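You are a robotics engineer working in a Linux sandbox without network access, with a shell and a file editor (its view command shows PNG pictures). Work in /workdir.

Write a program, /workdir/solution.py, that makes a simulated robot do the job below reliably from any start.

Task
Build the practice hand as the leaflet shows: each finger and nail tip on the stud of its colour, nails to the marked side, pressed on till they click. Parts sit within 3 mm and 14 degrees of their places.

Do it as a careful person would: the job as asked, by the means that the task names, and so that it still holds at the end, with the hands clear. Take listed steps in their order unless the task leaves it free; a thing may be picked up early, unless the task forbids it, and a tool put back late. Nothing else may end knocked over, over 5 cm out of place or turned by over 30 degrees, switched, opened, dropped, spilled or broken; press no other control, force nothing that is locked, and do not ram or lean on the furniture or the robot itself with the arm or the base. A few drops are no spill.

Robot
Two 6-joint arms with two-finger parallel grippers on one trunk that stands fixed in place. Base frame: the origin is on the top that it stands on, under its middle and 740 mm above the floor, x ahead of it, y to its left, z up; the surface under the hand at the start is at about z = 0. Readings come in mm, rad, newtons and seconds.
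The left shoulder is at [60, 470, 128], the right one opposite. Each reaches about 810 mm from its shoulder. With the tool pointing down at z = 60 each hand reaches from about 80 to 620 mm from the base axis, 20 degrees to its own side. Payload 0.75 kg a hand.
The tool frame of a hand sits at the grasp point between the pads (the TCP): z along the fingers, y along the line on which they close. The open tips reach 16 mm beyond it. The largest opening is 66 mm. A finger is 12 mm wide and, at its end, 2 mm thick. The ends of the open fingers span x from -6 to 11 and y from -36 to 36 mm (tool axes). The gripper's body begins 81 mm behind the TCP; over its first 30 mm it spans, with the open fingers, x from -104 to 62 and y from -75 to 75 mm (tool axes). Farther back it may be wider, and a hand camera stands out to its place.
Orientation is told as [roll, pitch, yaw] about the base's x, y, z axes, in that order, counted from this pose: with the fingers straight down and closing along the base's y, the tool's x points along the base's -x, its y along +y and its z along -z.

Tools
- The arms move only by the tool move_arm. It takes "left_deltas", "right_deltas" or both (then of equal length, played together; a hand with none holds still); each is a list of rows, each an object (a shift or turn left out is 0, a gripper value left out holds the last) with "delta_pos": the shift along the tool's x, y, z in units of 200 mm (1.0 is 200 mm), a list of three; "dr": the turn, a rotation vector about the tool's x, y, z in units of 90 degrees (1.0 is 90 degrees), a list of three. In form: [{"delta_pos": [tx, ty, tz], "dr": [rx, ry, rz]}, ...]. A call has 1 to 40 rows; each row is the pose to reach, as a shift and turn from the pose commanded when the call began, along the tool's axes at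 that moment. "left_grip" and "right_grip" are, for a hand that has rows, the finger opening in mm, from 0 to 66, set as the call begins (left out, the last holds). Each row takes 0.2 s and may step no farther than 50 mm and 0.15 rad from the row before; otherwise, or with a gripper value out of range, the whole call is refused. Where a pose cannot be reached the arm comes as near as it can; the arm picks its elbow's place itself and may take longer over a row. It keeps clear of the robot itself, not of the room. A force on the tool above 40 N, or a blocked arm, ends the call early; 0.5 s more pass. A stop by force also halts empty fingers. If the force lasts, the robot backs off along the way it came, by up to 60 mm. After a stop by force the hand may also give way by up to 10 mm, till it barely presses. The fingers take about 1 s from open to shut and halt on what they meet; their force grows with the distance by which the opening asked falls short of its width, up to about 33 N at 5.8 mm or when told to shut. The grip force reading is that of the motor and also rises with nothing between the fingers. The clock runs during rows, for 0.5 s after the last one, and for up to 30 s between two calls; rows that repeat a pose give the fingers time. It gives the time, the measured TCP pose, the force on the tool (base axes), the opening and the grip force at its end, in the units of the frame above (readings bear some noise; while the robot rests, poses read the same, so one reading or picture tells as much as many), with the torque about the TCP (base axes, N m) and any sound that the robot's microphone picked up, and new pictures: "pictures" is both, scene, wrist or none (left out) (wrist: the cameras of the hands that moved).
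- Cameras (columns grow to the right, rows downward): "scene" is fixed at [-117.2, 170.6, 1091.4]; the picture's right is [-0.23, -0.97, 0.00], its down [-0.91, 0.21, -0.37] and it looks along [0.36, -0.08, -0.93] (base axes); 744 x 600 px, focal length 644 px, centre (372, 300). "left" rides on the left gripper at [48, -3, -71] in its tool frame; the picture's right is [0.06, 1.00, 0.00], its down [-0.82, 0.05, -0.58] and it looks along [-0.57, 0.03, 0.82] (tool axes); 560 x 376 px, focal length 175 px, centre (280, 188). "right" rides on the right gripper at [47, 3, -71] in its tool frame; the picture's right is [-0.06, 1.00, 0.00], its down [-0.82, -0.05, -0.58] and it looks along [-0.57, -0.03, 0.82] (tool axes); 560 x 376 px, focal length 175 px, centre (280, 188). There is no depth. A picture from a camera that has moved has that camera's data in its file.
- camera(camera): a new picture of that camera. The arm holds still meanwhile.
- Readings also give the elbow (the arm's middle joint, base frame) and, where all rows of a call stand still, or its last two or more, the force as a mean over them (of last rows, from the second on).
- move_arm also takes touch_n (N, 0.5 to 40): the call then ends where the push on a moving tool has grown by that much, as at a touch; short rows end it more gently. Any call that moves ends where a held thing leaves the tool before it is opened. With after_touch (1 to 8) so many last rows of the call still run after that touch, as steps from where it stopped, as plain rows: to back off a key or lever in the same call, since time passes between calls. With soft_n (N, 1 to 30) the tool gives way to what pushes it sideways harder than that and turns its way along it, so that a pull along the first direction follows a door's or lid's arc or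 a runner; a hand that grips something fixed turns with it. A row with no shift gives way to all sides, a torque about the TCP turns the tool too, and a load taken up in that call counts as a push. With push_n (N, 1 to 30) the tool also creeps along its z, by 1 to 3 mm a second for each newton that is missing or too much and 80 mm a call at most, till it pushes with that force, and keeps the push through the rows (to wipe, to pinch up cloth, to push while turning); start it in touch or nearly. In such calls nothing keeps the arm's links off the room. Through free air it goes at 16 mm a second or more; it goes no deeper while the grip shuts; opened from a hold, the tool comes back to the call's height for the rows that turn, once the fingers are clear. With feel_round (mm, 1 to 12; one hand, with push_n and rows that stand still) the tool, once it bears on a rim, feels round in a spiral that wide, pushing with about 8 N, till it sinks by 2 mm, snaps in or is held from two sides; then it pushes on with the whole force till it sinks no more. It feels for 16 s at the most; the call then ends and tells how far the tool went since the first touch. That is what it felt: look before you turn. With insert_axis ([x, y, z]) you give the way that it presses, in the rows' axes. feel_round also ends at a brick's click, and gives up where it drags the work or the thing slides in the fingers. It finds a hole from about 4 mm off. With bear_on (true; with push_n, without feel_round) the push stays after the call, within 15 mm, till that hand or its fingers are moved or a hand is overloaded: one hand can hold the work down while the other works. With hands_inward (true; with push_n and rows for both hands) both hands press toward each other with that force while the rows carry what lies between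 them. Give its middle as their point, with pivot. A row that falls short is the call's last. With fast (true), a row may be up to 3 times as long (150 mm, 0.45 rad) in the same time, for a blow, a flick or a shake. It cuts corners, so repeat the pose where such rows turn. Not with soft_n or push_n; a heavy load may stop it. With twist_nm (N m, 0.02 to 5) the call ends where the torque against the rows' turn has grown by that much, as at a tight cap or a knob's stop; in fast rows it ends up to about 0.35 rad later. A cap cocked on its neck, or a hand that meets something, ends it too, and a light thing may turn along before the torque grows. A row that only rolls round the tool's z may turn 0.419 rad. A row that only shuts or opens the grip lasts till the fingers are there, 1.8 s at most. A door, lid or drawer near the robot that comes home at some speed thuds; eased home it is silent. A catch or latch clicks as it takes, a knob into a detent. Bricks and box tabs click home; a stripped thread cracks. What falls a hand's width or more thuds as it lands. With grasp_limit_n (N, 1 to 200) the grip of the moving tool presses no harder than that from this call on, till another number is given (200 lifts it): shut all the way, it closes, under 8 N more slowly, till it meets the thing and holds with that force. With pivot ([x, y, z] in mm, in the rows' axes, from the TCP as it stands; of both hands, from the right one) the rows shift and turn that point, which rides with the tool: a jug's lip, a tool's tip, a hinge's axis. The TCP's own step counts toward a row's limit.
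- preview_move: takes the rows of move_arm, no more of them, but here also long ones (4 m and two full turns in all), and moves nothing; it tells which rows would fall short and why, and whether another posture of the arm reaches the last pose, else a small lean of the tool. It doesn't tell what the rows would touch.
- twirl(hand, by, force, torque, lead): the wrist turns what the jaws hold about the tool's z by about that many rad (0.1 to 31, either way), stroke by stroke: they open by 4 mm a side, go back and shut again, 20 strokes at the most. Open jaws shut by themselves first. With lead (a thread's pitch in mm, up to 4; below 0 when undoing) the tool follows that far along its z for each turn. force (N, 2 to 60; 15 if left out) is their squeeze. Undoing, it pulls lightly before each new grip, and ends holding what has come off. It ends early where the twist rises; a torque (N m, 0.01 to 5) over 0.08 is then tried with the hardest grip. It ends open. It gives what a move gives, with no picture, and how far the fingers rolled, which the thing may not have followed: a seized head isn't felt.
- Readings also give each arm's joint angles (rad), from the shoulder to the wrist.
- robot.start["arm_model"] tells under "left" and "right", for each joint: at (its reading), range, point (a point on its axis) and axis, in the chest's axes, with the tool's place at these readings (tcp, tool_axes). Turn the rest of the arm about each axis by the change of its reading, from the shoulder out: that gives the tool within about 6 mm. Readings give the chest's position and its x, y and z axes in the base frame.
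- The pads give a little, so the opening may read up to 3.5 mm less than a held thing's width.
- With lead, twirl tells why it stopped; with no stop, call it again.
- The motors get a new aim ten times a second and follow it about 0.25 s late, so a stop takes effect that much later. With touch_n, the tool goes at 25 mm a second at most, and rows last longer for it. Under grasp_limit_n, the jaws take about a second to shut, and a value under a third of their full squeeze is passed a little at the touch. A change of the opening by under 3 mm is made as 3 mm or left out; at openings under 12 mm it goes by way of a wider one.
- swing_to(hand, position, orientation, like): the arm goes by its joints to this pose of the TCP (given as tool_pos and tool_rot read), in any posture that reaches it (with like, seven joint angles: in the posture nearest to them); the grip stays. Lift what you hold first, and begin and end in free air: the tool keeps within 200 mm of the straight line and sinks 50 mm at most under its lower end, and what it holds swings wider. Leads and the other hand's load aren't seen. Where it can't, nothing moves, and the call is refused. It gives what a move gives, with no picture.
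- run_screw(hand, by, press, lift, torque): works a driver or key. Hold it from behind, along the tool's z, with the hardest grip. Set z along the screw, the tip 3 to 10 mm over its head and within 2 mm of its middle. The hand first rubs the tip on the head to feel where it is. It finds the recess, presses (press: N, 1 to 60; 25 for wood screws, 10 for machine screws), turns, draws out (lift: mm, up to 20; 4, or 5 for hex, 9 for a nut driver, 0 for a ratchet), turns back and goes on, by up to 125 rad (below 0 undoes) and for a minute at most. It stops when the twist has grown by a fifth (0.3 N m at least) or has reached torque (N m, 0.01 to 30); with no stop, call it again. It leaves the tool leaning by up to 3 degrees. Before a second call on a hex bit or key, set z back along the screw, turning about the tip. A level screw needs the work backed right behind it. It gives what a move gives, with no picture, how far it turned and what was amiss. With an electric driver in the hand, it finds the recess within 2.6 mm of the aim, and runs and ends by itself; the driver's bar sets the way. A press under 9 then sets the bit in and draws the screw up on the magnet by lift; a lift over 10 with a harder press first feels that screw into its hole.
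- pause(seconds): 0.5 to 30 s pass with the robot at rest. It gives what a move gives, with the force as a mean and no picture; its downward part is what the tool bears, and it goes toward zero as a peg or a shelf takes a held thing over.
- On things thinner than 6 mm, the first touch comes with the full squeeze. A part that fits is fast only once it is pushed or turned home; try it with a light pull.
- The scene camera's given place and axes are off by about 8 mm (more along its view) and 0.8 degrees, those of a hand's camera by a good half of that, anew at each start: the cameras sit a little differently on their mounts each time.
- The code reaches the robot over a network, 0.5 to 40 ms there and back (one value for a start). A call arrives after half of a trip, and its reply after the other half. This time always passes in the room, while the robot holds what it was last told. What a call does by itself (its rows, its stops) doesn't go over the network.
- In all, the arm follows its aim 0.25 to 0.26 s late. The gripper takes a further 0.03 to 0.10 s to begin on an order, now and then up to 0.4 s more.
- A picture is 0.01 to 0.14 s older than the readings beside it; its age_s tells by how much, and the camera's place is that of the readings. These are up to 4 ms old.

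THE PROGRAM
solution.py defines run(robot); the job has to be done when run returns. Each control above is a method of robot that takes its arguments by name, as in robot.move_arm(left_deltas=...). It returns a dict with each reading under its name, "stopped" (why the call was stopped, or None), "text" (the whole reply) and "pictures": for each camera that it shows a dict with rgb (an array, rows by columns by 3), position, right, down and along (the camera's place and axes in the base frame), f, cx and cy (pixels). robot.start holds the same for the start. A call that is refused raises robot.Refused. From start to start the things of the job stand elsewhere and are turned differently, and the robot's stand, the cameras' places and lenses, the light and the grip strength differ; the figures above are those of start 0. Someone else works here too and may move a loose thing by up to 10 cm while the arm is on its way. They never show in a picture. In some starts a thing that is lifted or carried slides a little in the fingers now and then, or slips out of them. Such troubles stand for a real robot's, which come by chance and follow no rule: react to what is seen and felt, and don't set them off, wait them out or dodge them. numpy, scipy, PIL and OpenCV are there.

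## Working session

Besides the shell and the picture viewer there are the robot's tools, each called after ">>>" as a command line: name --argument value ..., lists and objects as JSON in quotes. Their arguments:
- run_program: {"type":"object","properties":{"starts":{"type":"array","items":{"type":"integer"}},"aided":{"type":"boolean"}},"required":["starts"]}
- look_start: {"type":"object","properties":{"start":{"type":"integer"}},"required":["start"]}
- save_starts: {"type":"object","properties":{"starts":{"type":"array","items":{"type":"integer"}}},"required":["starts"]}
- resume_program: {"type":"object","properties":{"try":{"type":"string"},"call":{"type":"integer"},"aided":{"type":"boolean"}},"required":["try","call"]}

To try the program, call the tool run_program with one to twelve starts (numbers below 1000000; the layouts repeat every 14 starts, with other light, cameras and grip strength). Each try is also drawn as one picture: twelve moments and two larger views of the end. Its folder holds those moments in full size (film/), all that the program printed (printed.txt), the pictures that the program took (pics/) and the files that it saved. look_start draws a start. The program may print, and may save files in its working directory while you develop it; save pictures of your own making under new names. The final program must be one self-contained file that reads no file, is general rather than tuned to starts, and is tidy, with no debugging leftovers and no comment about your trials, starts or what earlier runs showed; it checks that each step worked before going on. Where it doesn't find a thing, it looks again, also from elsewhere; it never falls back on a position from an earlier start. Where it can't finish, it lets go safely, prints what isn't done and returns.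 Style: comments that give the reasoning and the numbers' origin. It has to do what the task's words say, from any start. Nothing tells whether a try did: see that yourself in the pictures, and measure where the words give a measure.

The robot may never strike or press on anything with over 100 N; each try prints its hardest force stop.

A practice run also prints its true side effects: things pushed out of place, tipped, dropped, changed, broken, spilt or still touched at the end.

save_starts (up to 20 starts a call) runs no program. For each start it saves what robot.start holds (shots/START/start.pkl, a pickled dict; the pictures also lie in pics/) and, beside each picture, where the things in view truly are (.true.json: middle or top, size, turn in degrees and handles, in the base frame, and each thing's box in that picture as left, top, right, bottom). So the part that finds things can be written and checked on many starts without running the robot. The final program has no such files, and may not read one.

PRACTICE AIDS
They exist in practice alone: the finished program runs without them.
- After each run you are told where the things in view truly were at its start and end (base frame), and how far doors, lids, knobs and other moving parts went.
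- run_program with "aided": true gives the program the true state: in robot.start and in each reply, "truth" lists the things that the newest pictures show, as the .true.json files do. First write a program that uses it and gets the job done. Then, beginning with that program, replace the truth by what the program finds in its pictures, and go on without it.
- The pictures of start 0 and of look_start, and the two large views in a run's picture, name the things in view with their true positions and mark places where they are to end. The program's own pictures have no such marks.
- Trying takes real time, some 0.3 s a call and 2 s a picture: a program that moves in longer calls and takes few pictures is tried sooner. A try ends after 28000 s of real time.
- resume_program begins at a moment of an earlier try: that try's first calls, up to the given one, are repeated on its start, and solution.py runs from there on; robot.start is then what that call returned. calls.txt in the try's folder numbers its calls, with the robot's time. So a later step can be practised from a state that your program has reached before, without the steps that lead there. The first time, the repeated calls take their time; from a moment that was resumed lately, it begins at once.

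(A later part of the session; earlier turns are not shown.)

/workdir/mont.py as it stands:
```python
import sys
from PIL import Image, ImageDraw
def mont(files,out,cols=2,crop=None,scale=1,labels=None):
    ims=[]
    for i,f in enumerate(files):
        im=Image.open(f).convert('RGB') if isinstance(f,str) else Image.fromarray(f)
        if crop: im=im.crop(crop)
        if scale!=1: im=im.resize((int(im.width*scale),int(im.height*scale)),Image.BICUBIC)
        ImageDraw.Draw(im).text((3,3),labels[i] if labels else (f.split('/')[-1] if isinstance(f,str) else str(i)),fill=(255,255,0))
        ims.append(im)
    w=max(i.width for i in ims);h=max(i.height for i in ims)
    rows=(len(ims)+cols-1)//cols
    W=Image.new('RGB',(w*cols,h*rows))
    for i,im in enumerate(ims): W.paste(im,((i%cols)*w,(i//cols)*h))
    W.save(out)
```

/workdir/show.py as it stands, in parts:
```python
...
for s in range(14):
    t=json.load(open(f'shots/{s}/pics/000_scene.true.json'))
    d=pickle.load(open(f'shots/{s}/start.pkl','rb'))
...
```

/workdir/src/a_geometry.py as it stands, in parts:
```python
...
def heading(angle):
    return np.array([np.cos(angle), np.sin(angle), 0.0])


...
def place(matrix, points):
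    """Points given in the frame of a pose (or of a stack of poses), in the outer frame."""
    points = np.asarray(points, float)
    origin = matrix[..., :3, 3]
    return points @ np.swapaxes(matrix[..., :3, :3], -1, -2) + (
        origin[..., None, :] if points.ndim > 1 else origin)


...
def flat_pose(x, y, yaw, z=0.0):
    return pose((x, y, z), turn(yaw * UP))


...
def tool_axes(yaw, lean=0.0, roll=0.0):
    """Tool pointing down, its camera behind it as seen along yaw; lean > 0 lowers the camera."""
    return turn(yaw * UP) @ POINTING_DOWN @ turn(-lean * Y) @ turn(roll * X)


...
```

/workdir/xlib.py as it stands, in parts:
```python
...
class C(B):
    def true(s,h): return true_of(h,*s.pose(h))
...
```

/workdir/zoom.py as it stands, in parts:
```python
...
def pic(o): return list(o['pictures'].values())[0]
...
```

```bash
cd /workdir; cat src/b_view.py; cat dev.py; cat t_cal.py
```

```text
# --------------------------------------------------------------------------------------
# Pictures, and the calibration of the arms from them
# --------------------------------------------------------------------------------------

class Calibration:
    """How one arm truly stands when its motors read given angles.

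    The error is described by 17 numbers: a zero offset for each joint, a shift and a tilt
    of the arm's base, and a shift and a turn of the camera on its mount.
    """

    # Likely size of each number: the readings are "2 to 6 degrees and some millimetres"
    # off, a hand camera sits about 4 mm and 0.5 degrees off its given place.
    SPREAD = np.r_[np.array([2, 2, 2, 5, 5, 5]) * DEG, 12, 12, 8, 0.7 * DEG, 0.7 * DEG,
                   3, 3, 3, [0.4 * DEG] * 3]

    def __init__(self, hand, given_mount):
        self.hand, self.given_mount = hand, given_mount
        self.table_chroma = np.zeros(2)
        self.set(np.zeros(17))

    def set(self, scaled):
        self.scaled = np.array(scaled)
        numbers = self.scaled * self.SPREAD
        foot = SHOULDER[self.hand] * [1, 1, 0]
        self.offsets = numbers[:6]
        self.base = pose(foot + numbers[6:9], turn([*numbers[9:11], 0])) @ pose(-foot)
        self.mount = shifted(self.given_mount @ pose(rotation=turn(numbers[14:])), numbers[11:14])

    def frames(self, joints):
        return [self.base @ frame for frame in link_frames(self.hand, joints + self.offsets)]

    def tool(self, joints):
        return self.base @ link_frames(self.hand, joints + self.offsets)[3]

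    def joints(self, tool):
        return wrap(solve_joints(self.hand, inverse(self.base) @ tool) - self.offsets)


def log_chroma(rgb, blur):
    """log(R/G) and log(B/G), which shade and exposure leave nearly alone, and brightness."""
    smooth = cv2.GaussianBlur(rgb.astype(np.float32), (0, 0), blur) + 3
    return np.log(smooth[..., ::2] / smooth[..., 1:2]), smooth.max(2)


def sample(image, pixels):
    """An image's values at (n, 2) or (n, m, 2) pixel positions; (0, 0) is its corner."""
    grid = np.asarray(pixels, np.float32).reshape(len(pixels), -1, 2) - 0.5
    values = cv2.remap(image, grid[..., 0], grid[..., 1], cv2.INTER_LINEAR,
                       borderMode=cv2.BORDER_REPLICATE)
    return values.reshape(np.shape(pixels)[:-1] + image.shape[2:])


class View:
    """One picture of a hand camera, with the arm's joints and opening at that moment."""

    def __init__(self, calibration, reply):
        picture = reply["pictures"][calibration.hand]
        self.calibration, self.rgb = calibration, picture["rgb"]
        self.focal, self.centre = picture["f"], np.array([picture["cx"], picture["cy"]])
        self.size = np.array(self.rgb.shape[1::-1])
        self.opening = reply[calibration.hand + "_grip_width"]
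        self.joints = solve_joints(calibration.hand,
                                   read_camera(picture) @ inverse(calibration.given_mount))
        self.raw_chroma, self.brightness = log_chroma(self.rgb, 0.6)
        self.update()

    def update(self):
        """Takes over the calibration as it now stands."""
        self.tool = self.calibration.tool(self.joints)
        self.camera = self.tool @ self.calibration.mount
        self.eye = self.camera[:3, 3]
        # Counted from the table's colour, which takes out the camera's colour cast.
        self.chroma = self.raw_chroma - self.calibration.table_chroma.astype(np.float32)
        self.masks = {}

    def project(self, points, camera=None):
        camera = self.camera if camera is None else camera
        local = (points - camera[:3, 3]) @ camera[:3, :3]
        return self.centre + self.focal * local[..., :2] / np.maximum(local[..., 2:], 3.0)

    def local_rays(self, pixels):
        flat = (np.asarray(pixels, float) - self.centre) / self.focal
        rays = np.concatenate([flat, np.ones_like(flat[..., :1])], -1)
        return rays / np.linalg.norm(rays, axis=-1, keepdims=True)

    def rays(self, pixels):
        return self.local_rays(pixels) @ self.camera[:3, :3].T

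    def on_plane(self, pixels, height):
        """Where the rays through these pixels meet the level plane at that height."""
        rays = self.rays(pixels)
        return self.eye + rays * (height - self.eye[2]) / np.minimum(rays[..., 2:], -0.02)


# The boards, measured in the hand cameras' pictures; their frame is on the table.
BOARD_HALF, BOARD_TOP = np.array([120.0, 85.0]), 20.0
BOARD_HOLES = np.array([[-45, -40], [40, -40], [0, 40], [80, 40], [-80, 40]], float)
WOOD = np.array([0.26, -0.19], np.float32)  # chroma, counted from the table's
# Where the two long edges of a wide open finger's outline meet, in the tool's frame.
FINGER_APEXES = np.array([[10.0, -31.0, 19.0], [10.0, 31.0, 19.0]])


def table_chroma(views):
    """The table's colour: of the two commonest ones below the hand, the less red one."""
    grid = np.mgrid[2:150:3, 2:558:3][::-1].reshape(2, -1).T
    values = []
    for view in views:
        x, y, _ = view.on_plane(grid, 0.0).T
        inside = grid[(x > -40) & (x < 330) & (abs(y) < 380)]
        values.append(view.raw_chroma[inside[:, 1], inside[:, 0]][
            view.brightness[inside[:, 1], inside[:, 0]] > 70])
    values = np.concatenate(values)
    # Table and wood are told apart as the pair of colours that lies WOOD apart.
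    counts, edges, _ = np.histogram2d(*values.T, bins=120, range=[[-0.6, 0.6]] * 2)
    counts = cv2.GaussianBlur(counts, (0, 0), 2.5)
    paired = counts * np.sqrt(np.roll(counts, -np.round(WOOD * 100).astype(int), (0, 1)))
    peak = edges[list(np.unravel_index(paired.argmax(), paired.shape))]
    return np.median(values[np.linalg.norm(values - peak, axis=1) < 0.07], 0)


def finger_apexes(views):
    """Pixels of FINGER_APEXES. The fingers are what stays dark in all the pictures."""
    bright = np.percentile([view.brightness for view in views], 85, axis=0).astype(np.float32)
    box = np.ones((9, 9), np.uint8)
    low, high = cv2.erode(bright, box), cv2.dilate(bright, box)
    dark = np.where(high - low > 45, (high + low) / 2, 100) - bright
    dark = (cv2.resize(dark, None, fx=4, fy=4, interpolation=cv2.INTER_CUBIC) > 0)
    dark = cv2.morphologyEx(dark.astype(np.uint8), cv2.MORPH_OPEN, box)
    outlines = cv2.findContours(dark, cv2.RETR_EXTERNAL, cv2.CHAIN_APPROX_NONE)[0]
    points = (np.concatenate([o[:, 0] for o in outlines if len(o) > 1000]) + 0.5) / 4
    apexes = []
    for expected, inward in zip(views[0].project(FINGER_APEXES, views[0].calibration.given_mount),
                                (1, -1)):
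        near = points[np.linalg.norm(points - expected, axis=1) < 28]
        offsets = points - near[np.argmax(near @ [0.4 * inward, -1])]
        across, down = -inward * offsets[:, 0], offsets[:, 1]
        lines = []
        for edge in ((across > 5) & (across < 50) & (abs(down - 0.37 * across) < 9),
                     (down > 22) & (down < 75) & (abs(across + 9 - 0.38 * down) < 9)):
            fit = cv2.fitLine(points[edge].astype(np.float32), cv2.DIST_HUBER, 0.3, 0.01, 0.01)
            dx, dy, x, y = fit.ravel()
            lines.append([dy, -dx, dy * x - dx * y])
        apexes.append(np.linalg.solve(np.array(lines)[:, :2], np.array(lines)[:, 2]))
    return np.array(apexes)


def board_edges(view):
    """Pixels where wood borders on the table, as {hand: pixels} by the side of the board."""
    woodiness = cv2.GaussianBlur(view.chroma @ (WOOD / (WOOD @ WOOD)), (0, 0), 0.5)
    wood = (woodiness > 0.5) & (view.chroma[..., 1] < -0.08) & (view.brightness > 35)
    wood = cv2.morphologyEx(wood.astype(np.uint8), cv2.MORPH_OPEN, np.ones((3, 3), np.uint8))
    found = {}
    for outline in cv2.findContours(wood, cv2.RETR_EXTERNAL, cv2.CHAIN_APPROX_NONE)[0]:
        points = outline[:, 0] + 0.5
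        if cv2.contourArea(outline) < 600:
            continue
        # The floor and the furniture are wooden too, but lie beyond the table's edge.
        x, y, _ = np.median(view.on_plane(points, BOARD_TOP), 0)
        if not (-60 < x < 400 and 40 < abs(y) < 480):
            continue
        along = np.roll(points, -4, 0) - np.roll(points, 4, 0)
        outward = along[:, ::-1] * [-1, 1] / (np.linalg.norm(along, axis=1)[:, None] + 1e-6)
        steps = np.arange(-3, 4.1, 0.5)
        lines = points[:, None] + steps[:, None] * outward[:, None]
        profile = sample(woodiness, lines)
        inner, outer = profile[:, :2].mean(1), profile[:, -2:].mean(1)
        share = (profile - outer[:, None]) / np.maximum(inner - outer, 0.1)[:, None]
        edge = points + (steps[0] + 0.5 * (share.clip(0, 1).sum(1) - 0.5))[:, None] * outward
        good = ((np.linalg.norm(sample(view.chroma, lines[:, 0]) - WOOD, axis=1) < 0.16)
                & (np.linalg.norm(sample(view.chroma, lines[:, -1]), axis=1) < 0.09)
                & (sample(view.brightness, lines[:, -1]) > 0.75 * sample(view.brightness, lines[:, 0]))
                & (abs(edge - view.size / 2) < view.size / 2 - 6).all(1))
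        hand = "left" if y > 0 else "right"
        if good.sum() > max(40, 3 * len(found.get(hand, ()))):
            found[hand] = edge[good][::3]
    return found


def outline_distance(rays, camera, board):
    """Angle by which rays (in the camera's frame) pass outside a board's outline."""
    local = inverse(board) @ camera
    eye, rays = local[:3, 3], rays @ local[:3, :3].T
    normals = []
    for axis, sign in itertools.product((0, 1), (1, -1)):
        beyond = sign * eye[axis] - BOARD_HALF[axis]
        # A side that faces the camera shows its lower edge, one that faces away its upper.
        normal = np.array([0.0, 0.0, -beyond])
        normal[axis] = sign * (eye[2] - (0.0 if beyond > 0 else BOARD_TOP))
        normals.append(unit(normal))
    return (rays @ np.array(normals).T).max(1)


def calibrate(calibrations, views):
    """Fits the arms' errors and the boards' places to the boards' outlines in all views.

    Returns {hand: the board's pose} for the boards that were found.
    """
    apexes = {}
    for hand, calibration in calibrations.items():
        own = [view for view in views if view.calibration is calibration]
        calibration.table_chroma = table_chroma(own)
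        apexes[hand] = finger_apexes(own)
    focal, any_view = views[0].focal, views[0]

    def collect():
        for view in views:
            view.update()
        return [(view, side, pixels) for view in views for side, pixels in board_edges(view).items()]

    def fit(hands, boards, edges, tolerance):
        """One robust fit; tolerance is in pixels. Returns the boards and the cost."""
        edges = [(view, side, view.local_rays(pixels)) for view, side, pixels in edges
                 if view.calibration.hand in hands and side in boards]
        joints = {hand: np.array([view.joints for view, _, _ in edges]) for hand in hands}

        def residuals(numbers):
            rest, cameras = [numbers[:17 * len(hands)]], {}
            for i, hand in enumerate(hands):
                calibration = calibrations[hand]
                calibration.set(numbers[17 * i:17 * i + 17])
                cameras[hand] = calibration.tool(joints[hand]) @ calibration.mount
                rest.append(3 * (any_view.project(FINGER_APEXES, calibration.mount)
                                 - apexes[hand]).ravel())
                # Only this ties the picture's world to the base frame: near the work,
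                # the fingertips are within some millimetres of where they are read.
                read = link_frames(hand, joints[hand][:3])[3][:, :2, 3]
                rest.append((calibration.tool(joints[hand][:3])[:, :2, 3] - read).ravel() / 12)
            frames = dict(zip(boards, (flat_pose(*(b * [10, 10, 0.1]))
                                       for b in numbers[17 * len(hands):].reshape(-1, 3))))
            miss = focal * np.concatenate([
                outline_distance(rays, cameras[view.calibration.hand][i], frames[side])
                for i, (view, side, rays) in enumerate(edges)]) / tolerance
            # Cauchy's loss; neighbouring pixels err together, hence the low weight.
            return np.concatenate([0.7 * np.sign(miss) * np.sqrt(np.log1p(miss ** 2))] + rest)

        start = np.concatenate([calibrations[hand].scaled for hand in hands]
                               + [b / [10, 10, 0.1] for b in boards.values()])
        result = least_squares(residuals, start, max_nfev=25, ftol=1e-4)
        residuals(result.x)
        places = result.x[17 * len(hands):].reshape(-1, 3) * [10, 10, 0.1]
        return dict(zip(boards, places)), result.cost

    boards, edges = {}, collect()
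    for hand, calibration in calibrations.items():
        own = [view.on_plane(pixels, BOARD_TOP) for view, side, pixels in edges
               if side == hand and view.calibration is calibration]
        if len(own) < 3:
            return {}
        middle, trials = np.concatenate(own).mean(0), []
        for yaw in (0.0, np.pi / 3, -np.pi / 3):
            calibration.set(np.zeros(17))
            board = {hand: np.r_[middle[:2], yaw]}
            for tolerance in (15, 4):
                board, cost = fit([hand], board, edges, tolerance)
            trials.append((cost, board, calibration.scaled))
        _, board, scaled = min(trials, key=lambda trial: trial[0])
        calibration.set(scaled)
        boards.update(fit([hand], board, edges, 1.0)[0])
    edges = collect()
    for tolerance in (3.0, 0.6):
        boards, _ = fit(list(calibrations), boards, edges, tolerance)
    for view in views:
        view.update()
    return {hand: flat_pose(*numbers) for hand, numbers in boards.items()}


import glob,pickle,time,json,sys
exec(compile(''.join(open(f).read() for f in sorted(glob.glob('/workdir/src/*.py'))),'SRC','exec'))
from mont import mont
np.set_printoptions(precision=2,suppress=True,linewidth=200)
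def load_survey(path):
    L=[o for o in pickle.load(open(path,'rb')) if 'scene' not in o['pictures']]
    cal={}
    for h in SIDE:
        M=[inverse(read_tool(o,h))@read_camera(o['pictures'][h]) for o in L if h in o['pictures']]
        cal[h]=Calibration(h,pose(np.mean([m[:3,3] for m in M],0),Rotation.from_matrix([m[:3,:3] for m in M]).mean().as_matrix()))
    return L,cal,[View(cal[list(o['pictures'])[0]],o) for o in L]
from dev import *
for s in map(int,sys.argv[1:]):
    L,cal,V=load_survey(glob.glob(f'runs/00[67]_start{s}/log.pkl')[0]); t=time.time()
    B=calibrate(cal,V)
    tr={(x['centre'][1]>0):x for o in L for x in o['truth'] if 'board' in x['name']}
    E=np.concatenate([175*outline_distance(v.local_rays(p),v.camera,B[k]) for v in V for k,p in board_edges(v).items()])
    print(s,'t%.0f'%(time.time()-t),'med %.2f out %.2f n %d'%(np.median(abs(E)),np.mean(abs(E)>1.5),len(E)))
    for h in SIDE:
        x=cal[h].scaled*Calibration.SPREAD; T=tr[h=='left']
        ap=finger_apexes([v for v in V if v.calibration is cal[h]])
        print('  ',h[0],'board err',(B[h][:2,3]-T['centre'][:2]).round(1),round(bearing(B[h][:3,0])/DEG-T['yaw']-90,1),'dq',(x[:6]/DEG).round(1),x[6:9].round(1),(x[9:11]/DEG).round(1),'cam',x[11:14].round(1),(x[14:]/DEG).round(1),'apex',(V[0].project(FINGER_APEXES,cal[h].mount)-ap).ravel().round(1),cal[h].table_chroma)
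    pickle.dump(({h:(c.given_mount,c.scaled,c.table_chroma) for h,c in cal.items()},B),open(f'cache_cal{s}.pkl','wb'))
```

```bash
cd /workdir; cat kin.py; cat exp/base.py; cat exp/cal.py; cat xlib.py; cat mont.py; cat zoom.py; cat exp/e4.py
```

```text
import numpy as np
from scipy.spatial.transform import Rotation as Rot
def rx(a): c,s=np.cos(a),np.sin(a); return np.array([[1,0,0],[0,c,-s],[0,s,c]])
def ry(a): c,s=np.cos(a),np.sin(a); return np.array([[c,0,s],[0,1,0],[-s,0,c]])
def rz(a): c,s=np.cos(a),np.sin(a); return np.array([[c,-s,0],[s,c,0],[0,0,1]])
TOOL0=np.array([[0,0,1],[0,1,0],[-1,0,0.]])
SIDE={'left':1,'right':-1}
def canon(h,j):
    j=np.array(j)[[0,1,3,4,5,6]]; s=-SIDE[h]; return j*[s,1,1,s,1,s]-[0,0,np.pi/2,0,0,0]
def fk(h,q):
    R=rz(q[0])@ry(q[1]); e=np.array([60,470*SIDE[h],128.])+R@[60,0,300]
    R=R@ry(q[2]); w=e+R@[300,0,0]; R=R@rx(q[3])@ry(q[4])@rx(q[5])
    return w+R@[200,0,0],R@TOOL0
def ik(h,p,R):
    w=p-200*R[:,2]-[60,470*SIDE[h],128]; q1=np.arctan2(w[1],w[0]); r=np.hypot(w[0],w[1]); d=np.hypot(r,w[2]); a=np.hypot(60,300)
    A=np.arccos((a*a+d*d-9e4)/(2*a*d)); el=np.arctan2(w[2],r)+A; q2=np.arctan2(300,60)-el
    f=np.array([r-a*np.cos(el),w[2]-a*np.sin(el)]); pit=-np.arctan2(f[1],f[0])
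    M=(rz(q1)@ry(pit)).T@R@TOOL0.T
    q5=np.arccos(M[0,0]); return np.array([q1,q2,pit-q2,np.arctan2(M[1,0],-M[2,0]),q5,np.arctan2(M[0,1],M[0,2])])
import numpy as np, pickle
from scipy.spatial.transform import Rotation as Rot
R0=np.diag([-1.,1,-1])
def Rrpy(r): return Rot.from_euler('xyz',r).as_matrix()@R0
def rpy(R): return Rot.from_matrix(R@R0).as_euler('xyz')
def rv(v): return Rot.from_rotvec(v).as_matrix()
def lg(R): return Rot.from_matrix(R).as_rotvec()
def tool(yaw,lean=0,side=0):
    # yaw deg; lean>0: camera side goes down (body toward tool +x)
    return Rrpy([0,0,np.radians(yaw)])@rv([0,-np.radians(lean),0])@rv([np.radians(side),0,0])
np.set_printoptions(precision=2,suppress=True,linewidth=200)
class B:
    def __init__(s,robot):
        s.r=robot; s.o=robot.start; s.cmd={}; s.LOG=[]
        for h in('left','right'): s.cmd[h]=s.pose(h)
    def pose(s,h): return np.array(s.o[h+'_tool_pos']),Rrpy(s.o[h+'_tool_rot'])
    def swing(s,h,p,R,**k):
        try: s.o=s.r.swing_to(hand=h,position=list(map(float,p)),orientation=list(map(float,rpy(R))),**k)
        except s.r.Refused as e:
            print('refused',p,e); return False
        s.cmd[h]=(np.array(p,float),R); return True
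    def rows(s,h,p,R,step=30,hold=0):
        p0,Rc=s.cmd[h]; d=Rc.T@(np.array(p)-p0); w=lg(Rc.T@R)
        n=int(max(1,np.ceil(np.linalg.norm(d)/step),np.ceil(np.linalg.norm(w)/0.14)))
        f=[(i+1)/n for i in range(n)]+[1]*hold
        return [dict(delta_pos=list(map(float,d*t/200)),dr=list(map(float,w*t/(np.pi/2)))) for t in f]
    def move(s,h,p=None,R=None,step=30,hold=0,grip=None,**k):
        if p is None: p=s.cmd[h][0]
        if R is None: R=s.cmd[h][1]
        k[h+'_deltas']=s.rows(h,p,R,step,hold)
        if grip is not None: k[h+'_grip']=grip
        s.o=s.r.move_arm(**k); s.cmd[h]=(np.array(p,float),R)
        if s.o['stopped']: print('STOP',s.o['stopped'])
        return s.o
    def settle(s,h,p,R,n=4,tol=0.7,gain=0.8):
        for i in range(n):
            q,Q=s.pose(h); e=np.array(p)-q; w=lg(R@Q.T)
            if np.linalg.norm(e)<tol and np.linalg.norm(w)<0.01: break
            s.move(h,s.cmd[h][0]+gain*e,rv(gain*w)@s.cmd[h][1])
    def cam(s,c,tag=None):
        o=s.r.camera(camera=c); o['tag']=tag; s.LOG.append(o); return o
    def extra(s):
        return ' | '.join(l for l in s.o['text'].split('\n') if not l.startswith(('left_','right_','chest','time')))
    def save(s): pickle.dump(s.LOG,open('log.pkl','wb'))
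CALX=dict(zip(('left','right'),[np.array(v) for v in (
[-3.746, -0.854, 0.675, 8.619, 6.487, -10.014, 2.58, -2.891, -3.304, 0.161, 0.968, 0.002, 0.0, 0.0, 0.0, 0.0, -0.0, 0.0, 16.091, -1.768, -2.16, 1.107, -0.598],
[-1.129, 0.299, -0.642, 1.436, -0.544, -0.268, 3.23, 2.047, -1.491, -0.234, -0.471, -0.006, -0.0, 0.0, 0.0, 0.0, 0.0, -0.0, -3.615, 0.37, 1.136, 0.016, 0.05],
)]))
def camof(p):
    R=np.c_[p['right'],p['down'],p['along']]; u,s,vt=np.linalg.svd(R); return np.array(p['position'],float),u@vt
def true_of(h,p,R):
    x=CALX[h]; p,R=fk(h,ik(h,p,R)+x[:6]/100); T=rv([x[21]/100,x[22]/100,0]); b=np.array([60,470*SIDE[h],0])
    return b+T@(p+x[18:21]-b),T@R
def read_of(h,p,R):
    x=CALX[h]; T=rv([x[21]/100,x[22]/100,0]); b=np.array([60,470*SIDE[h],0])
    return fk(h,ik(h,T.T@(np.array(p)-b)+b-x[18:21],T.T@R)-x[:6]/100)
class C(B):
    def true(s,h): return true_of(h,*s.pose(h))
    def go(s,h,p,R,sw=False,n=3,**k):
        pr,Rr=read_of(h,p,R)
        if not np.isfinite(pr).all(): print('out of reach',p); return False
        if sw:
            if not s.swing(h,pr+[0,0,10],Rr): return False
        else:
            q,Q=s.pose(h); off=s.cmd[h][0]-q
            s.move(h,pr+np.clip(off,-12,12),Rr,**k)
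        s.settle(h,pr,Rr,n); return True
    def shot(s,h,tag=None,cam=None):
        o=s.move(h,pictures='wrist') if cam is None else dict(s.o,**{k:v for k,v in s.r.camera(camera=cam).items() if k in('pictures','truth')})
        o=dict(o,tag=tag); s.LOG.append(o); return o
import numpy as np
from scipy.spatial.transform import Rotation as Rot
def rx(a): c,s=np.cos(a),np.sin(a); return np.array([[1,0,0],[0,c,-s],[0,s,c]])
def ry(a): c,s=np.cos(a),np.sin(a); return np.array([[c,0,s],[0,1,0],[-s,0,c]])
def rz(a): c,s=np.cos(a),np.sin(a); return np.array([[c,-s,0],[s,c,0],[0,0,1]])
TOOL0=np.array([[0,0,1],[0,1,0],[-1,0,0.]])
SIDE={'left':1,'right':-1}
def canon(h,j):
    j=np.array(j)[[0,1,3,4,5,6]]; s=-SIDE[h]; return j*[s,1,1,s,1,s]-[0,0,np.pi/2,0,0,0]
def fk(h,q):
    R=rz(q[0])@ry(q[1]); e=np.array([60,470*SIDE[h],128.])+R@[60,0,300]
    R=R@ry(q[2]); w=e+R@[300,0,0]; R=R@rx(q[3])@ry(q[4])@rx(q[5])
    return w+R@[200,0,0],R@TOOL0
def ik(h,p,R):
    w=p-200*R[:,2]-[60,470*SIDE[h],128]; q1=np.arctan2(w[1],w[0]); r=np.hypot(w[0],w[1]); d=np.hypot(r,w[2]); a=np.hypot(60,300)
    A=np.arccos((a*a+d*d-9e4)/(2*a*d)); el=np.arctan2(w[2],r)+A; q2=np.arctan2(300,60)-el
    f=np.array([r-a*np.cos(el),w[2]-a*np.sin(el)]); pit=-np.arctan2(f[1],f[0])
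    M=(rz(q1)@ry(pit)).T@R@TOOL0.T
    q5=np.arccos(M[0,0]); return np.array([q1,q2,pit-q2,np.arctan2(M[1,0],-M[2,0]),q5,np.arctan2(M[0,1],M[0,2])])
import numpy as np, pickle
from scipy.spatial.transform import Rotation as Rot
R0=np.diag([-1.,1,-1])
def Rrpy(r): return Rot.from_euler('xyz',r).as_matrix()@R0
def rpy(R): return Rot.from_matrix(R@R0).as_euler('xyz')
def rv(v): return Rot.from_rotvec(v).as_matrix()
def lg(R): return Rot.from_matrix(R).as_rotvec()
def tool(yaw,lean=0,side=0):
    # yaw deg; lean>0: camera side goes down (body toward tool +x)
    return Rrpy([0,0,np.radians(yaw)])@rv([0,-np.radians(lean),0])@rv([np.radians(side),0,0])
np.set_printoptions(precision=2,suppress=True,linewidth=200)
class B:
    def __init__(s,robot):
        s.r=robot; s.o=robot.start; s.cmd={}; s.LOG=[]
        for h in('left','right'): s.cmd[h]=s.pose(h)
    def pose(s,h): return np.array(s.o[h+'_tool_pos']),Rrpy(s.o[h+'_tool_rot'])
    def swing(s,h,p,R,**k):
        try: s.o=s.r.swing_to(hand=h,position=list(map(float,p)),orientation=list(map(float,rpy(R))),**k)
        except s.r.Refused as e:
            print('refused',p,e); return False
        s.cmd[h]=(np.array(p,float),R); return True
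    def rows(s,h,p,R,step=30,hold=0):
        p0,Rc=s.cmd[h]; d=Rc.T@(np.array(p)-p0); w=lg(Rc.T@R)
        n=int(max(1,np.ceil(np.linalg.norm(d)/step),np.ceil(np.linalg.norm(w)/0.14)))
        f=[(i+1)/n for i in range(n)]+[1]*hold
        return [dict(delta_pos=list(map(float,d*t/200)),dr=list(map(float,w*t/(np.pi/2)))) for t in f]
    def move(s,h,p=None,R=None,step=30,hold=0,grip=None,**k):
        if p is None: p=s.cmd[h][0]
        if R is None: R=s.cmd[h][1]
        k[h+'_deltas']=s.rows(h,p,R,step,hold)
        if grip is not None: k[h+'_grip']=grip
        s.o=s.r.move_arm(**k); s.cmd[h]=(np.array(p,float),R)
        if s.o['stopped']: print('STOP',s.o['stopped'])
        return s.o
    def settle(s,h,p,R,n=4,tol=0.7,gain=0.8):
        for i in range(n):
            q,Q=s.pose(h); e=np.array(p)-q; w=lg(R@Q.T)
            if np.linalg.norm(e)<tol and np.linalg.norm(w)<0.01: break
            s.move(h,s.cmd[h][0]+gain*e,rv(gain*w)@s.cmd[h][1])
    def cam(s,c,tag=None):
        o=s.r.camera(camera=c); o['tag']=tag; s.LOG.append(o); return o
    def extra(s):
        return ' | '.join(l for l in s.o['text'].split('\n') if not l.startswith(('left_','right_','chest','time')))
    def save(s): pickle.dump(s.LOG,open('log.pkl','wb'))
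CALX=dict(zip(('left','right'),[np.array(v) for v in (
[-3.746, -0.854, 0.675, 8.619, 6.487, -10.014, 2.58, -2.891, -3.304, 0.161, 0.968, 0.002, 0.0, 0.0, 0.0, 0.0, -0.0, 0.0, 16.091, -1.768, -2.16, 1.107, -0.598],
[-1.129, 0.299, -0.642, 1.436, -0.544, -0.268, 3.23, 2.047, -1.491, -0.234, -0.471, -0.006, -0.0, 0.0, 0.0, 0.0, 0.0, -0.0, -3.615, 0.37, 1.136, 0.016, 0.05],
)]))
def camof(p):
    R=np.c_[p['right'],p['down'],p['along']]; u,s,vt=np.linalg.svd(R); return np.array(p['position'],float),u@vt
def true_of(h,p,R):
    x=CALX[h]; p,R=fk(h,ik(h,p,R)+x[:6]/100); T=rv([x[21]/100,x[22]/100,0]); b=np.array([60,470*SIDE[h],0])
    return b+T@(p+x[18:21]-b),T@R
def read_of(h,p,R):
    x=CALX[h]; T=rv([x[21]/100,x[22]/100,0]); b=np.array([60,470*SIDE[h],0])
    return fk(h,ik(h,T.T@(np.array(p)-b)+b-x[18:21],T.T@R)-x[:6]/100)
class C(B):
    def true(s,h): return true_of(h,*s.pose(h))
    def go(s,h,p,R,sw=False,n=3,**k):
        pr,Rr=read_of(h,p,R)
        if not np.isfinite(pr).all(): print('out of reach',p); return False
        if sw:
            if not s.swing(h,pr+[0,0,10],Rr): return False
        else:
            q,Q=s.pose(h); off=s.cmd[h][0]-q
            s.move(h,pr+np.clip(off,-12,12),Rr,**k)
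        s.settle(h,pr,Rr,n); return True
    def shot(s,h,tag=None,cam=None):
        o=s.move(h,pictures='wrist') if cam is None else dict(s.o,**{k:v for k,v in s.r.camera(camera=cam).items() if k in('pictures','truth')})
        o=dict(o,tag=tag); s.LOG.append(o); return o
import cv2
from mont import mont
S0=pickle.load(open('shots/0/start.pkl','rb'));MT={}
for h in SIDE:
    p,R=np.array(S0[h+'_tool_pos']),Rrpy(S0[h+'_tool_rot']); c,Rc=camof(S0['pictures'][h]); MT[h]=(R.T@(c-p),R.T@Rc)
def truecam(o):
    h=list(o['pictures'])[0];pp=o['pictures'][h];c,Rc=camof(pp);Rt=Rc@MT[h][1].T;p,R=true_of(h,c-Rt@MT[h][0],Rt);x=CALX[h]
    return p+R@(MT[h][0]+x[6:9]),R@rv(x[9:12]/100)@MT[h][1],pp
def proj(P,c,R,p):
    q=(P-c)@R; return np.stack([p['cx']+p['f']*q[...,0]/q[...,2],p['cy']+p['f']*q[...,1]/q[...,2]],-1)
def rect(o,O,A,Bv,ar,br,s,grid=10,gain=1):
    c,R,p=truecam(o); a=np.arange(ar[0],ar[1],1/s);b=np.arange(br[1],br[0],-1/s)
    uv=proj(O+a[None,:,None]*A+b[:,None,None]*Bv,c,R,p).astype(np.float32)-.5
    im=cv2.remap(p['rgb'],uv[...,0],uv[...,1],cv2.INTER_CUBIC); im=np.clip(im*float(gain),0,255).astype(np.uint8)
    for x in range(int(np.ceil(ar[0]/grid))*grid,ar[1],grid):
        for y in range(int(np.ceil(br[0]/grid))*grid,br[1],grid):
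            cv2.circle(im,(int((x-ar[0])*s),int((br[1]-y)*s)),3 if x==0 and y==0 else 1,(255,0,255) if x%(5*grid) or y%(5*grid) else (255,255,0),-1)
    return im
import sys
from PIL import Image, ImageDraw
def mont(files,out,cols=2,crop=None,scale=1,labels=None):
    ims=[]
    for i,f in enumerate(files):
        im=Image.open(f).convert('RGB') if isinstance(f,str) else Image.fromarray(f)
        if crop: im=im.crop(crop)
        if scale!=1: im=im.resize((int(im.width*scale),int(im.height*scale)),Image.BICUBIC)
        ImageDraw.Draw(im).text((3,3),labels[i] if labels else (f.split('/')[-1] if isinstance(f,str) else str(i)),fill=(255,255,0))
        ims.append(im)
    w=max(i.width for i in ims);h=max(i.height for i in ims)
    rows=(len(ims)+cols-1)//cols
    W=Image.new('RGB',(w*cols,h*rows))
    for i,im in enumerate(ims): W.paste(im,((i%cols)*w,(i//cols)*h))
    W.save(out)
import pickle,numpy as np,cv2
from mont import mont
def pic(o): return list(o['pictures'].values())[0]
def crop(im,u,v,r,s):
    M=np.array([[s,0,s*(r-u)],[0,s,s*(r-v)]],float)
    return cv2.warpAffine(im,M,(int(2*r*s),int(2*r*s)),flags=cv2.INTER_CUBIC)
def run(robot):
    b=B(robot)
    V=[(170,290,240,-90,-5,0),(150,170,240,-80,-15,0),(170,40,270,-90,0,0),(240,240,250,-170,-5,10),(190,260,240,-135,-35,0),(60,250,240,0,0,-10),(220,250,250,0,-10,0),(150,210,240,80,-5,0)]
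    for h in('left','right'):
        s=SIDE[h]
        p,R=b.pose(h); b.move(h,[p[0],p[1],max(p[2],300)]); b.swing(h,[220,s*340,300],tool(-45*s))
        for x,y,z,yaw,lean,side in V:
            if b.swing(h,[x,s*y,z],tool(s*yaw,lean,s*side)):
                b.LOG.append(b.move(h,pictures='wrist'))
        b.swing(h,[240,s*420,300],tool(0))
    b.LOG.append(dict(b.o,**robot.camera(camera='scene')))
    b.save()
```

View /workdir/start0/pics/000_scene.png

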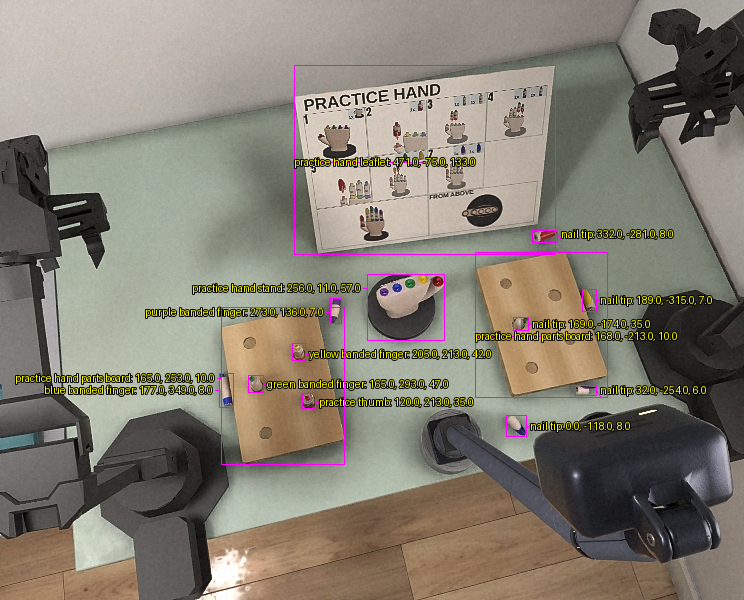

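```bash
cd /workdir; export OMP_NUM_THREADS=1 OPENBLAS_NUM_THREADS=1; python3 -c "
import pickle,json
from zoom import *
L=pickle.load(open('runs/005_start0/log.pkl','rb'))
mont([pic(L[i])['rgb'] for i in range(6)],'v/a.png',cols=2,crop=(100,0,460,200),scale=2.5)
for t in json.load(open('shots/0/pics/000_scene.true.json')) if 0 else []: print(t)
"; ls shots/0 shots/0/pics; cat shots/0/pics/*scene.true.json | head -c 4000; cat exp/e3.py
```

```text
shots/0:
pics
start.pkl

shots/0/pics:
000_left.json
000_left.png
000_left.true.json
000_right.json
000_right.png
000_right.true.json
000_scene.json
000_scene.png
000_scene.true.json
{"time_s": 0.0, "things": [{"name": "practice hand stand", "centre": [256.0, 11.0, 57.0], "size": [138.0, 124.0, 114.0], "yaw": 96.0, "tilt": 0, "foot_top_z": [0.0, 114.0], "box": [367, 274, 444, 340]}, {"name": "practice thumb", "centre": [120.0, 213.0, 35.0], "size": [20.0, 20.0, 40.0], "yaw": -90.0, "tilt": 0, "foot_top_z": [15.0, 55.0], "box": [302, 393, 315, 408]}, {"name": "nail tip", "centre": [332.0, -281.0, 8.0], "size": [18.0, 19.0, 42.0], "yaw": -178.0, "tilt": 99, "foot_top_z": [-8.0, 25.0], "box": [532, 230, 557, 242]}, {"name": "yellow banded finger", "centre": [205.0, 213.0, 42.0], "size": [17.0, 17.0, 54.0], "yaw": -55.0, "tilt": 0, "foot_top_z": [15.0, 69.0], "box": [292, 343, 305, 360]}, {"name": "nail tip", "centre": [189.0, -315.0, 7.0], "size": [16.0, 17.0, 38.0], "yaw": -89.0, "tilt": 99, "foot_top_z": [-7.0, 22.0], "box": [582, 289, 596, 311]}, {"name": "green banded finger", "centre": [165.0, 293.0, 47.0], "size": [18.0, 18.0, 63.0], "yaw": 127.0, "tilt": 0, "foot_top_z": [15.0, 78.0], "box": [248, 375, 263, 392]}, {"name": "nail tip", "centre": [169.0, -174.0, 35.0], "size": [17.0, 18.0, 40.0], "yaw": -32.0, "tilt": 0, "foot_top_z":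 [15.0, 55.0], "box": [513, 317, 528, 330]}, {"name": "blue banded finger", "centre": [177.0, 349.0, 8.0], "size": [17.0, 17.0, 58.0], "yaw": 95.0, "tilt": 90, "foot_top_z": [-2.0, 19.0], "box": [219, 373, 233, 407]}, {"name": "nail tip", "centre": [0.0, -118.0, 8.0], "size": [16.0, 16.0, 37.0], "yaw": -64.0, "tilt": 87, "foot_top_z": [-3.0, 19.0], "box": [506, 415, 526, 436]}, {"name": "purple banded finger", "centre": [273.0, 136.0, 7.0], "size": [15.0, 15.0, 44.0], "yaw": 68.0, "tilt": 90, "foot_top_z": [-3.0, 18.0], "box": [330, 298, 341, 323]}, {"name": "nail tip", "centre": [32.0, -254.0, 6.0], "size": [14.0, 15.0, 35.0], "yaw": -166.0, "tilt": 99, "foot_top_z": [-6.0, 18.0], "box": [575, 385, 596, 395]}, {"name": "practice hand parts board", "centre": [168.0, -213.0, 10.0], "size": [170.0, 240.0, 20.0], "yaw": -92.0, "tilt": 0, "foot_top_z": [0.0, 20.0], "box": [475, 252, 607, 397]}, {"name": "practice hand parts board", "centre": [165.0, 253.0, 10.0], "size": [170.0, 240.0, 20.0], "yaw": -90.0, "tilt": 0, "foot_top_z": [0.0, 20.0], "box": [221, 307, 344, 464]}, {"name": "practice hand leaflet", "centre": [471.0, -75.0, 133.0], "size": [420.0, 193.0, 265.0], "yaw": -95.0, "tilt": 0, "foot_top_z": [0.0, 265.0], "box": [294, 65, 555, 254]}, {"name": "towel", "centre": [420.0, 779.0, 20.0], "corners": [[340.0, 905.0, 8.0], [342.0, 677.0, 22.0], [550.0, 745.0, 25.0], [519.0, 846.0, 3.0]], "top_z": 61.0, "own_corners": [[342.0, 677.0, 22.0], [396.0, 792.0, 2.0], [340.0, 905.0, 8.0], [535.0, 748.0, 3.0]], "lies_open": 0.36}]}def run(robot):
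    b=C(robot)
    def view(h,P,yaw,lean,tf,tag,up=True):
        R=tool(yaw,lean); p=np.array(P)-R@np.array(tf)
        if up:
            t,Rt=b.true(h); b.go(h,[t[0],t[1],max(t[2],200)],Rt,n=0)
            if not b.go(h,[p[0],p[1],max(p[2],200)],R,sw=True,n=1): return
        b.go(h,p,R); b.shot(h,tag,h)
    h='left'
    for yaw in (-84,-174,6,96): view(h,[256,11,110],yaw,0,[15,0,28],'stand')
    view(h,[256,11,100],6,30,[10,0,50],'stand');view(h,[256,11,90],-60,30,[10,0,70],'stand')
    for yaw in (-145,-55,35,125): view(h,[205,213,69],yaw,0,[22,0,-16],'yellow')
    for yaw in (-90,0): view(h,[120,213,55],yaw,0,[22,0,-10],'thumb')
    for yaw in (37,-53,-143): view(h,[165,293,78],yaw,0,[22,0,-26],'green')
    view(h,[165,293,55],37,35,[15,0,-10],'green')
    view(h,[165,293,55],-100,35,[15,0,-10],'green')
    view(h,[273,136,7],-22,-30,[0,0,18],'purple')
    view(h,[273,136,7],-112,-30,[0,0,18],'purple')
    view(h,[177,349,8],0,-20,[0,0,30],'blue')
    t,Rt=b.true(h); b.go(h,[t[0],t[1],250],Rt,n=0)
    b.go(h,[260,200,330],tool(-90),sw=True)
    h='right'
    for yaw in (-122,-32,58,148): view(h,[169,-174,35],yaw,0,[12,0,5],'gn')
    for yaw in (-32,58,148,13): view(h,[169,-174,35],yaw,35,[5,0,0],'gn')
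    for yaw in (92,2): view(h,[332,-281,8],yaw,-25,[0,0,18],'rn')
    view(h,[32,-254,6],100,-10,[0,0,25],'pn')
    view(h,[189,-315,7],0,-20,[0,0,30],'yn')
    t,Rt=b.true(h); b.go(h,[t[0],t[1],250],Rt,n=0)
    # show the right gripper to the left camera
    b.go('left',[230,60,330],tool(-90,55),sw=True)
    for yaw in (90,0,-90,180):
        b.go(h,[230,-120,240],tool(yaw),sw=True); b.shot(h,'grip%d'%yaw,'left')
    for g in (66,40,20,0):
        b.move(h,grip=g,hold=3); b.shot(h,'open%d'%g,h); print(g,b.o['right_grip_width'])
        b.move('left',grip=g,hold=3); b.shot('left','open%d'%g,'left'); print(g,b.o['left_grip_width'])
    b.save()
```

View /workdir/v/a.png

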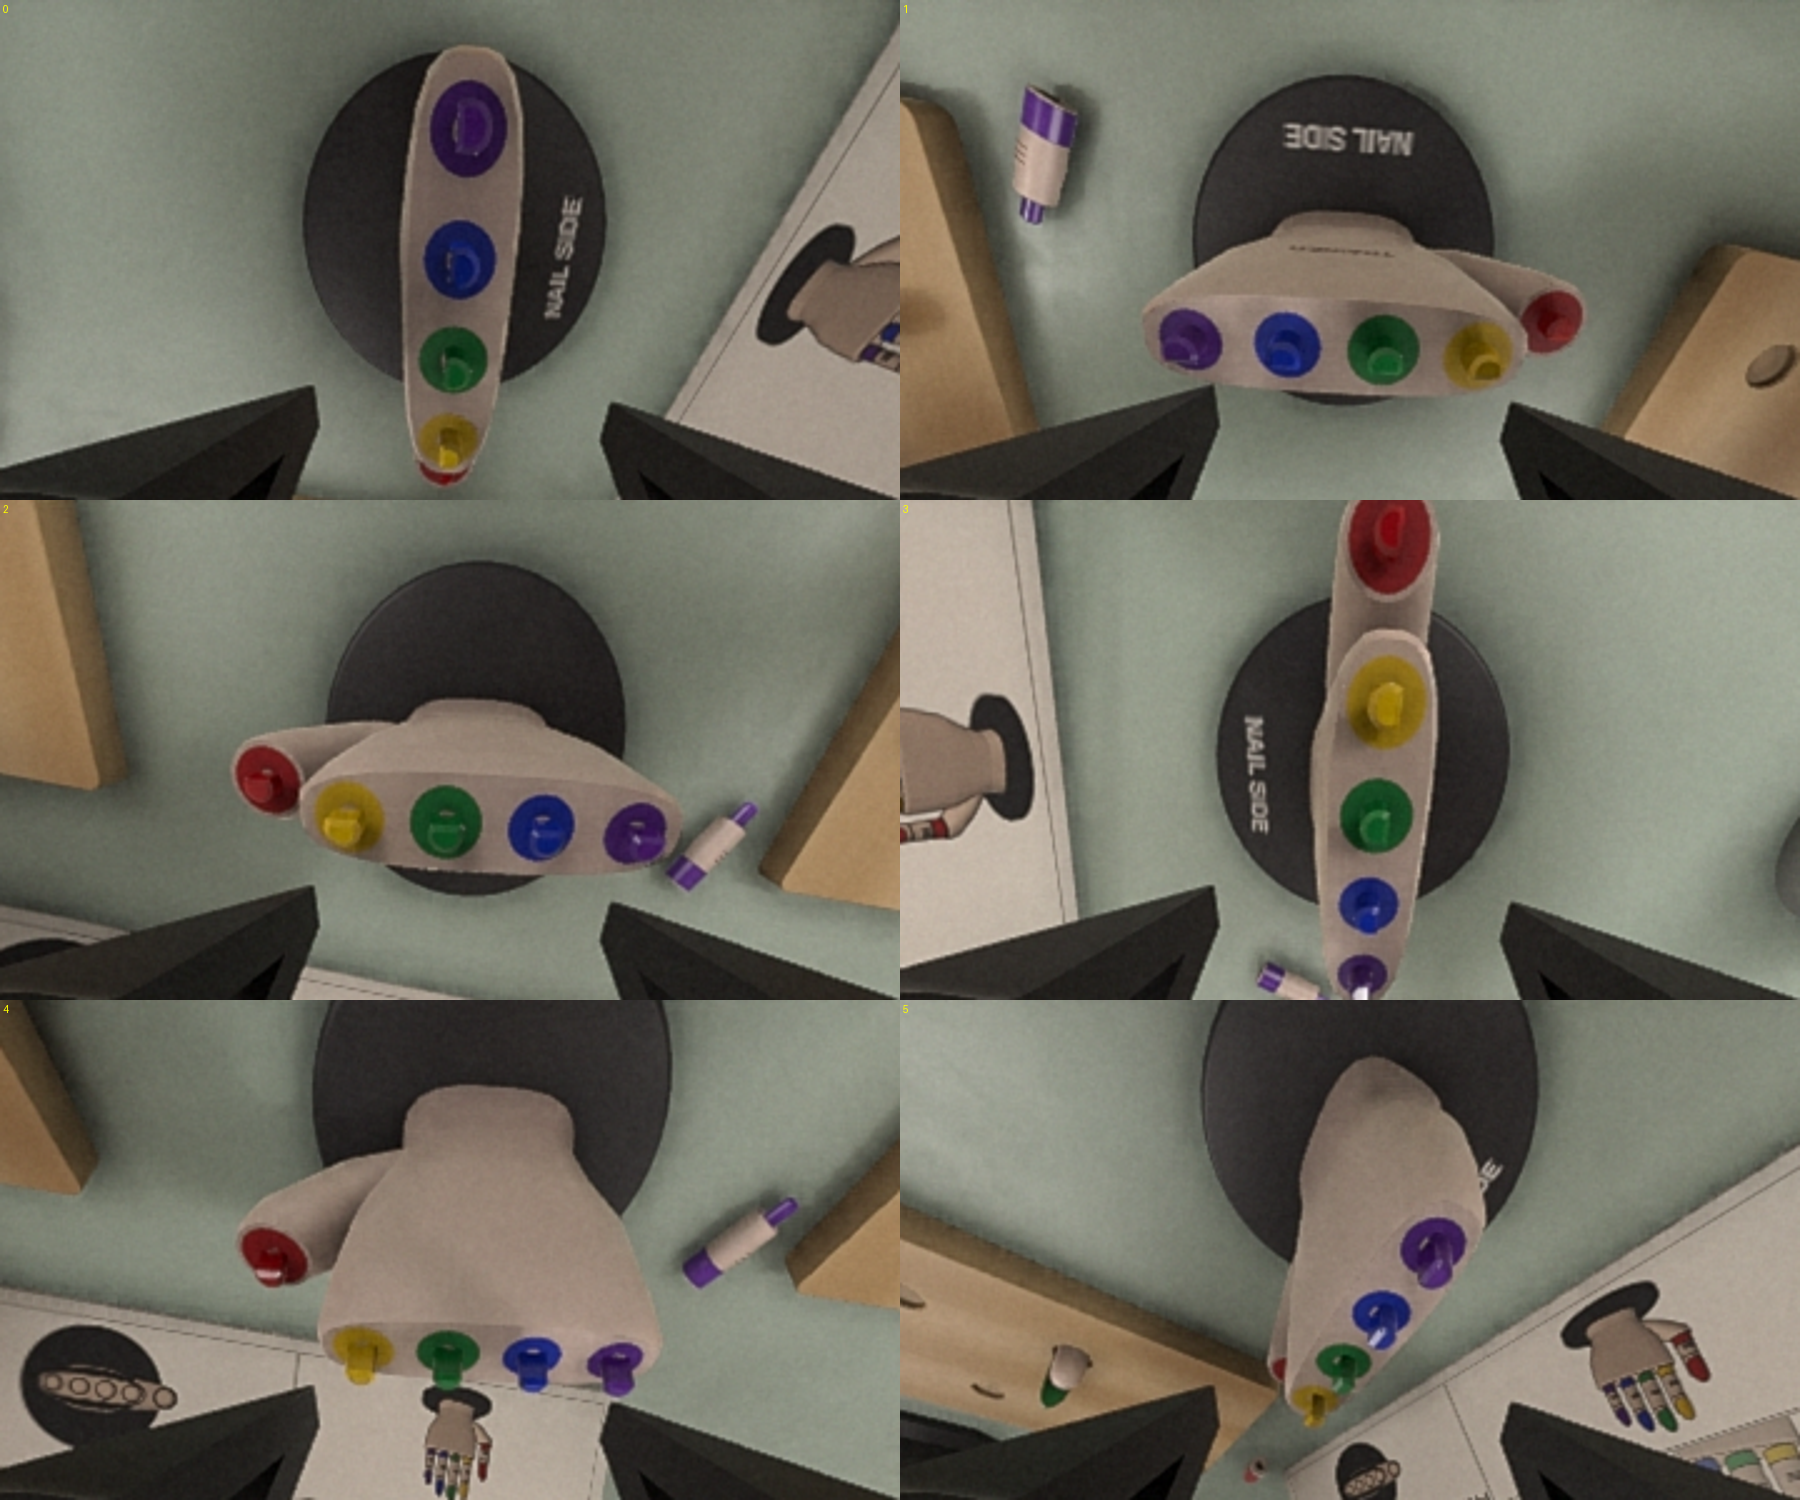

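```bash
cd /workdir; export OMP_NUM_THREADS=1 OPENBLAS_NUM_THREADS=1; cat > t_reach.py <<'E'
from dev import *
def truth(s):
    T=json.load(open(f'shots/{s}/pics/000_scene.true.json'))['things']; return T
for s in range(14):
    T=truth(s); st=[t for t in T if 'stand' in t['name']]
    if not st: print(s,'no stand'); continue
    st=st[0]; yaw=st['yaw']*DEG; S=flat_pose(*(np.array(st['centre'])+7*heading(yaw))[:2],yaw)
    out=[]
    for h,dz in (('left',(22,32,41,36,24)),('right',(30+22,44+20,53+20,48+20,34+20))):
        row=[]
        for i,(x,z) in enumerate(((-66,70),(-35.25,104),(-11.75,104),(11.75,104),(35.25,104))):
            p=place(S,[x,0,z+dz[i]+20]); 
            def span(R): return np.linalg.norm(p-200*R[:,2]-SHOULDER[h])
            v=span(tool_axes(0))
            b=min(span(tool_axes(yaw+a*DEG,l*DEG)) for a in(-20,0,20) for l in(-25,25))
            row.append('%3d/%3d'%(v,b))
        out.append(' '.join(row))
    print('%2d'%s,st['centre'][:2],st['yaw'],' | '.join(out))
E
python3 t_reach.py
```

```text
 0 [256.0, 11.0] 96.0 585/499 573/488 556/472 534/450 508/425 | 514/432 558/477 581/499 597/514 610/526
 1 [175.0, 3.0] 150.0 554/475 550/473 539/464 522/449 503/431 | 519/479 545/501 555/507 558/507 559/505
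 2 [147.0, -27.0] -82.0 482/397 528/444 553/469 572/487 589/504 | 550/466 544/461 529/447 507/426 481/400
 3 [257.0, 44.0] -116.0 471/405 506/437 523/452 534/461 543/468 | 645/560 634/550 616/533 593/510 566/483
 4 [167.0, 33.0] -71.0 432/348 479/397 504/421 522/439 538/454 | 604/520 598/515 583/502 563/482 539/459
 5 [188.0, -30.0] 102.0 603/517 590/505 572/487 548/464 522/438 | 460/379 505/425 527/447 543/461 555/472
 6 [152.0, 24.0] -90.0 438/354 484/402 509/427 527/444 543/460 | 600/515 590/508 574/492 551/469 524/442
 7 [199.0, 26.0] -103.0 454/372 496/415 518/436 534/451 548/464 | 612/527 602/518 585/502 562/479 534/452
 8 [148.0, 6.0] -100.0 456/372 500/417 524/441 542/458 557/472 | 583/498 574/491 557/475 534/452 507/425
 9 [141.0, 28.0] -7.0 472/432 497/452 506/458 511/459 513/458 | 549/515 567/537 571/540 570/536 566/528
10 [174.0, 16.0] 139.0 549/465 541/459 528/447 508/429 486/407 | 520/466 551/494 565/504 572/509 577/511
11 [164.0, 28.0] 75.0 539/453 530/447 515/433 495/413 471/390 | 498/414 546/463 571/488 589/506 605/520
12 [209.0, 11.0] -178.0 534/478 541/489 538/490 531/485 521/479 | 567/508 575/520 572/519 563/513 551/504
13 [253.0, -2.0] -134.0 522/472 548/494 560/504 567/508 572/510 | 600/515 592/508 577/494 555/472 529/447
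```

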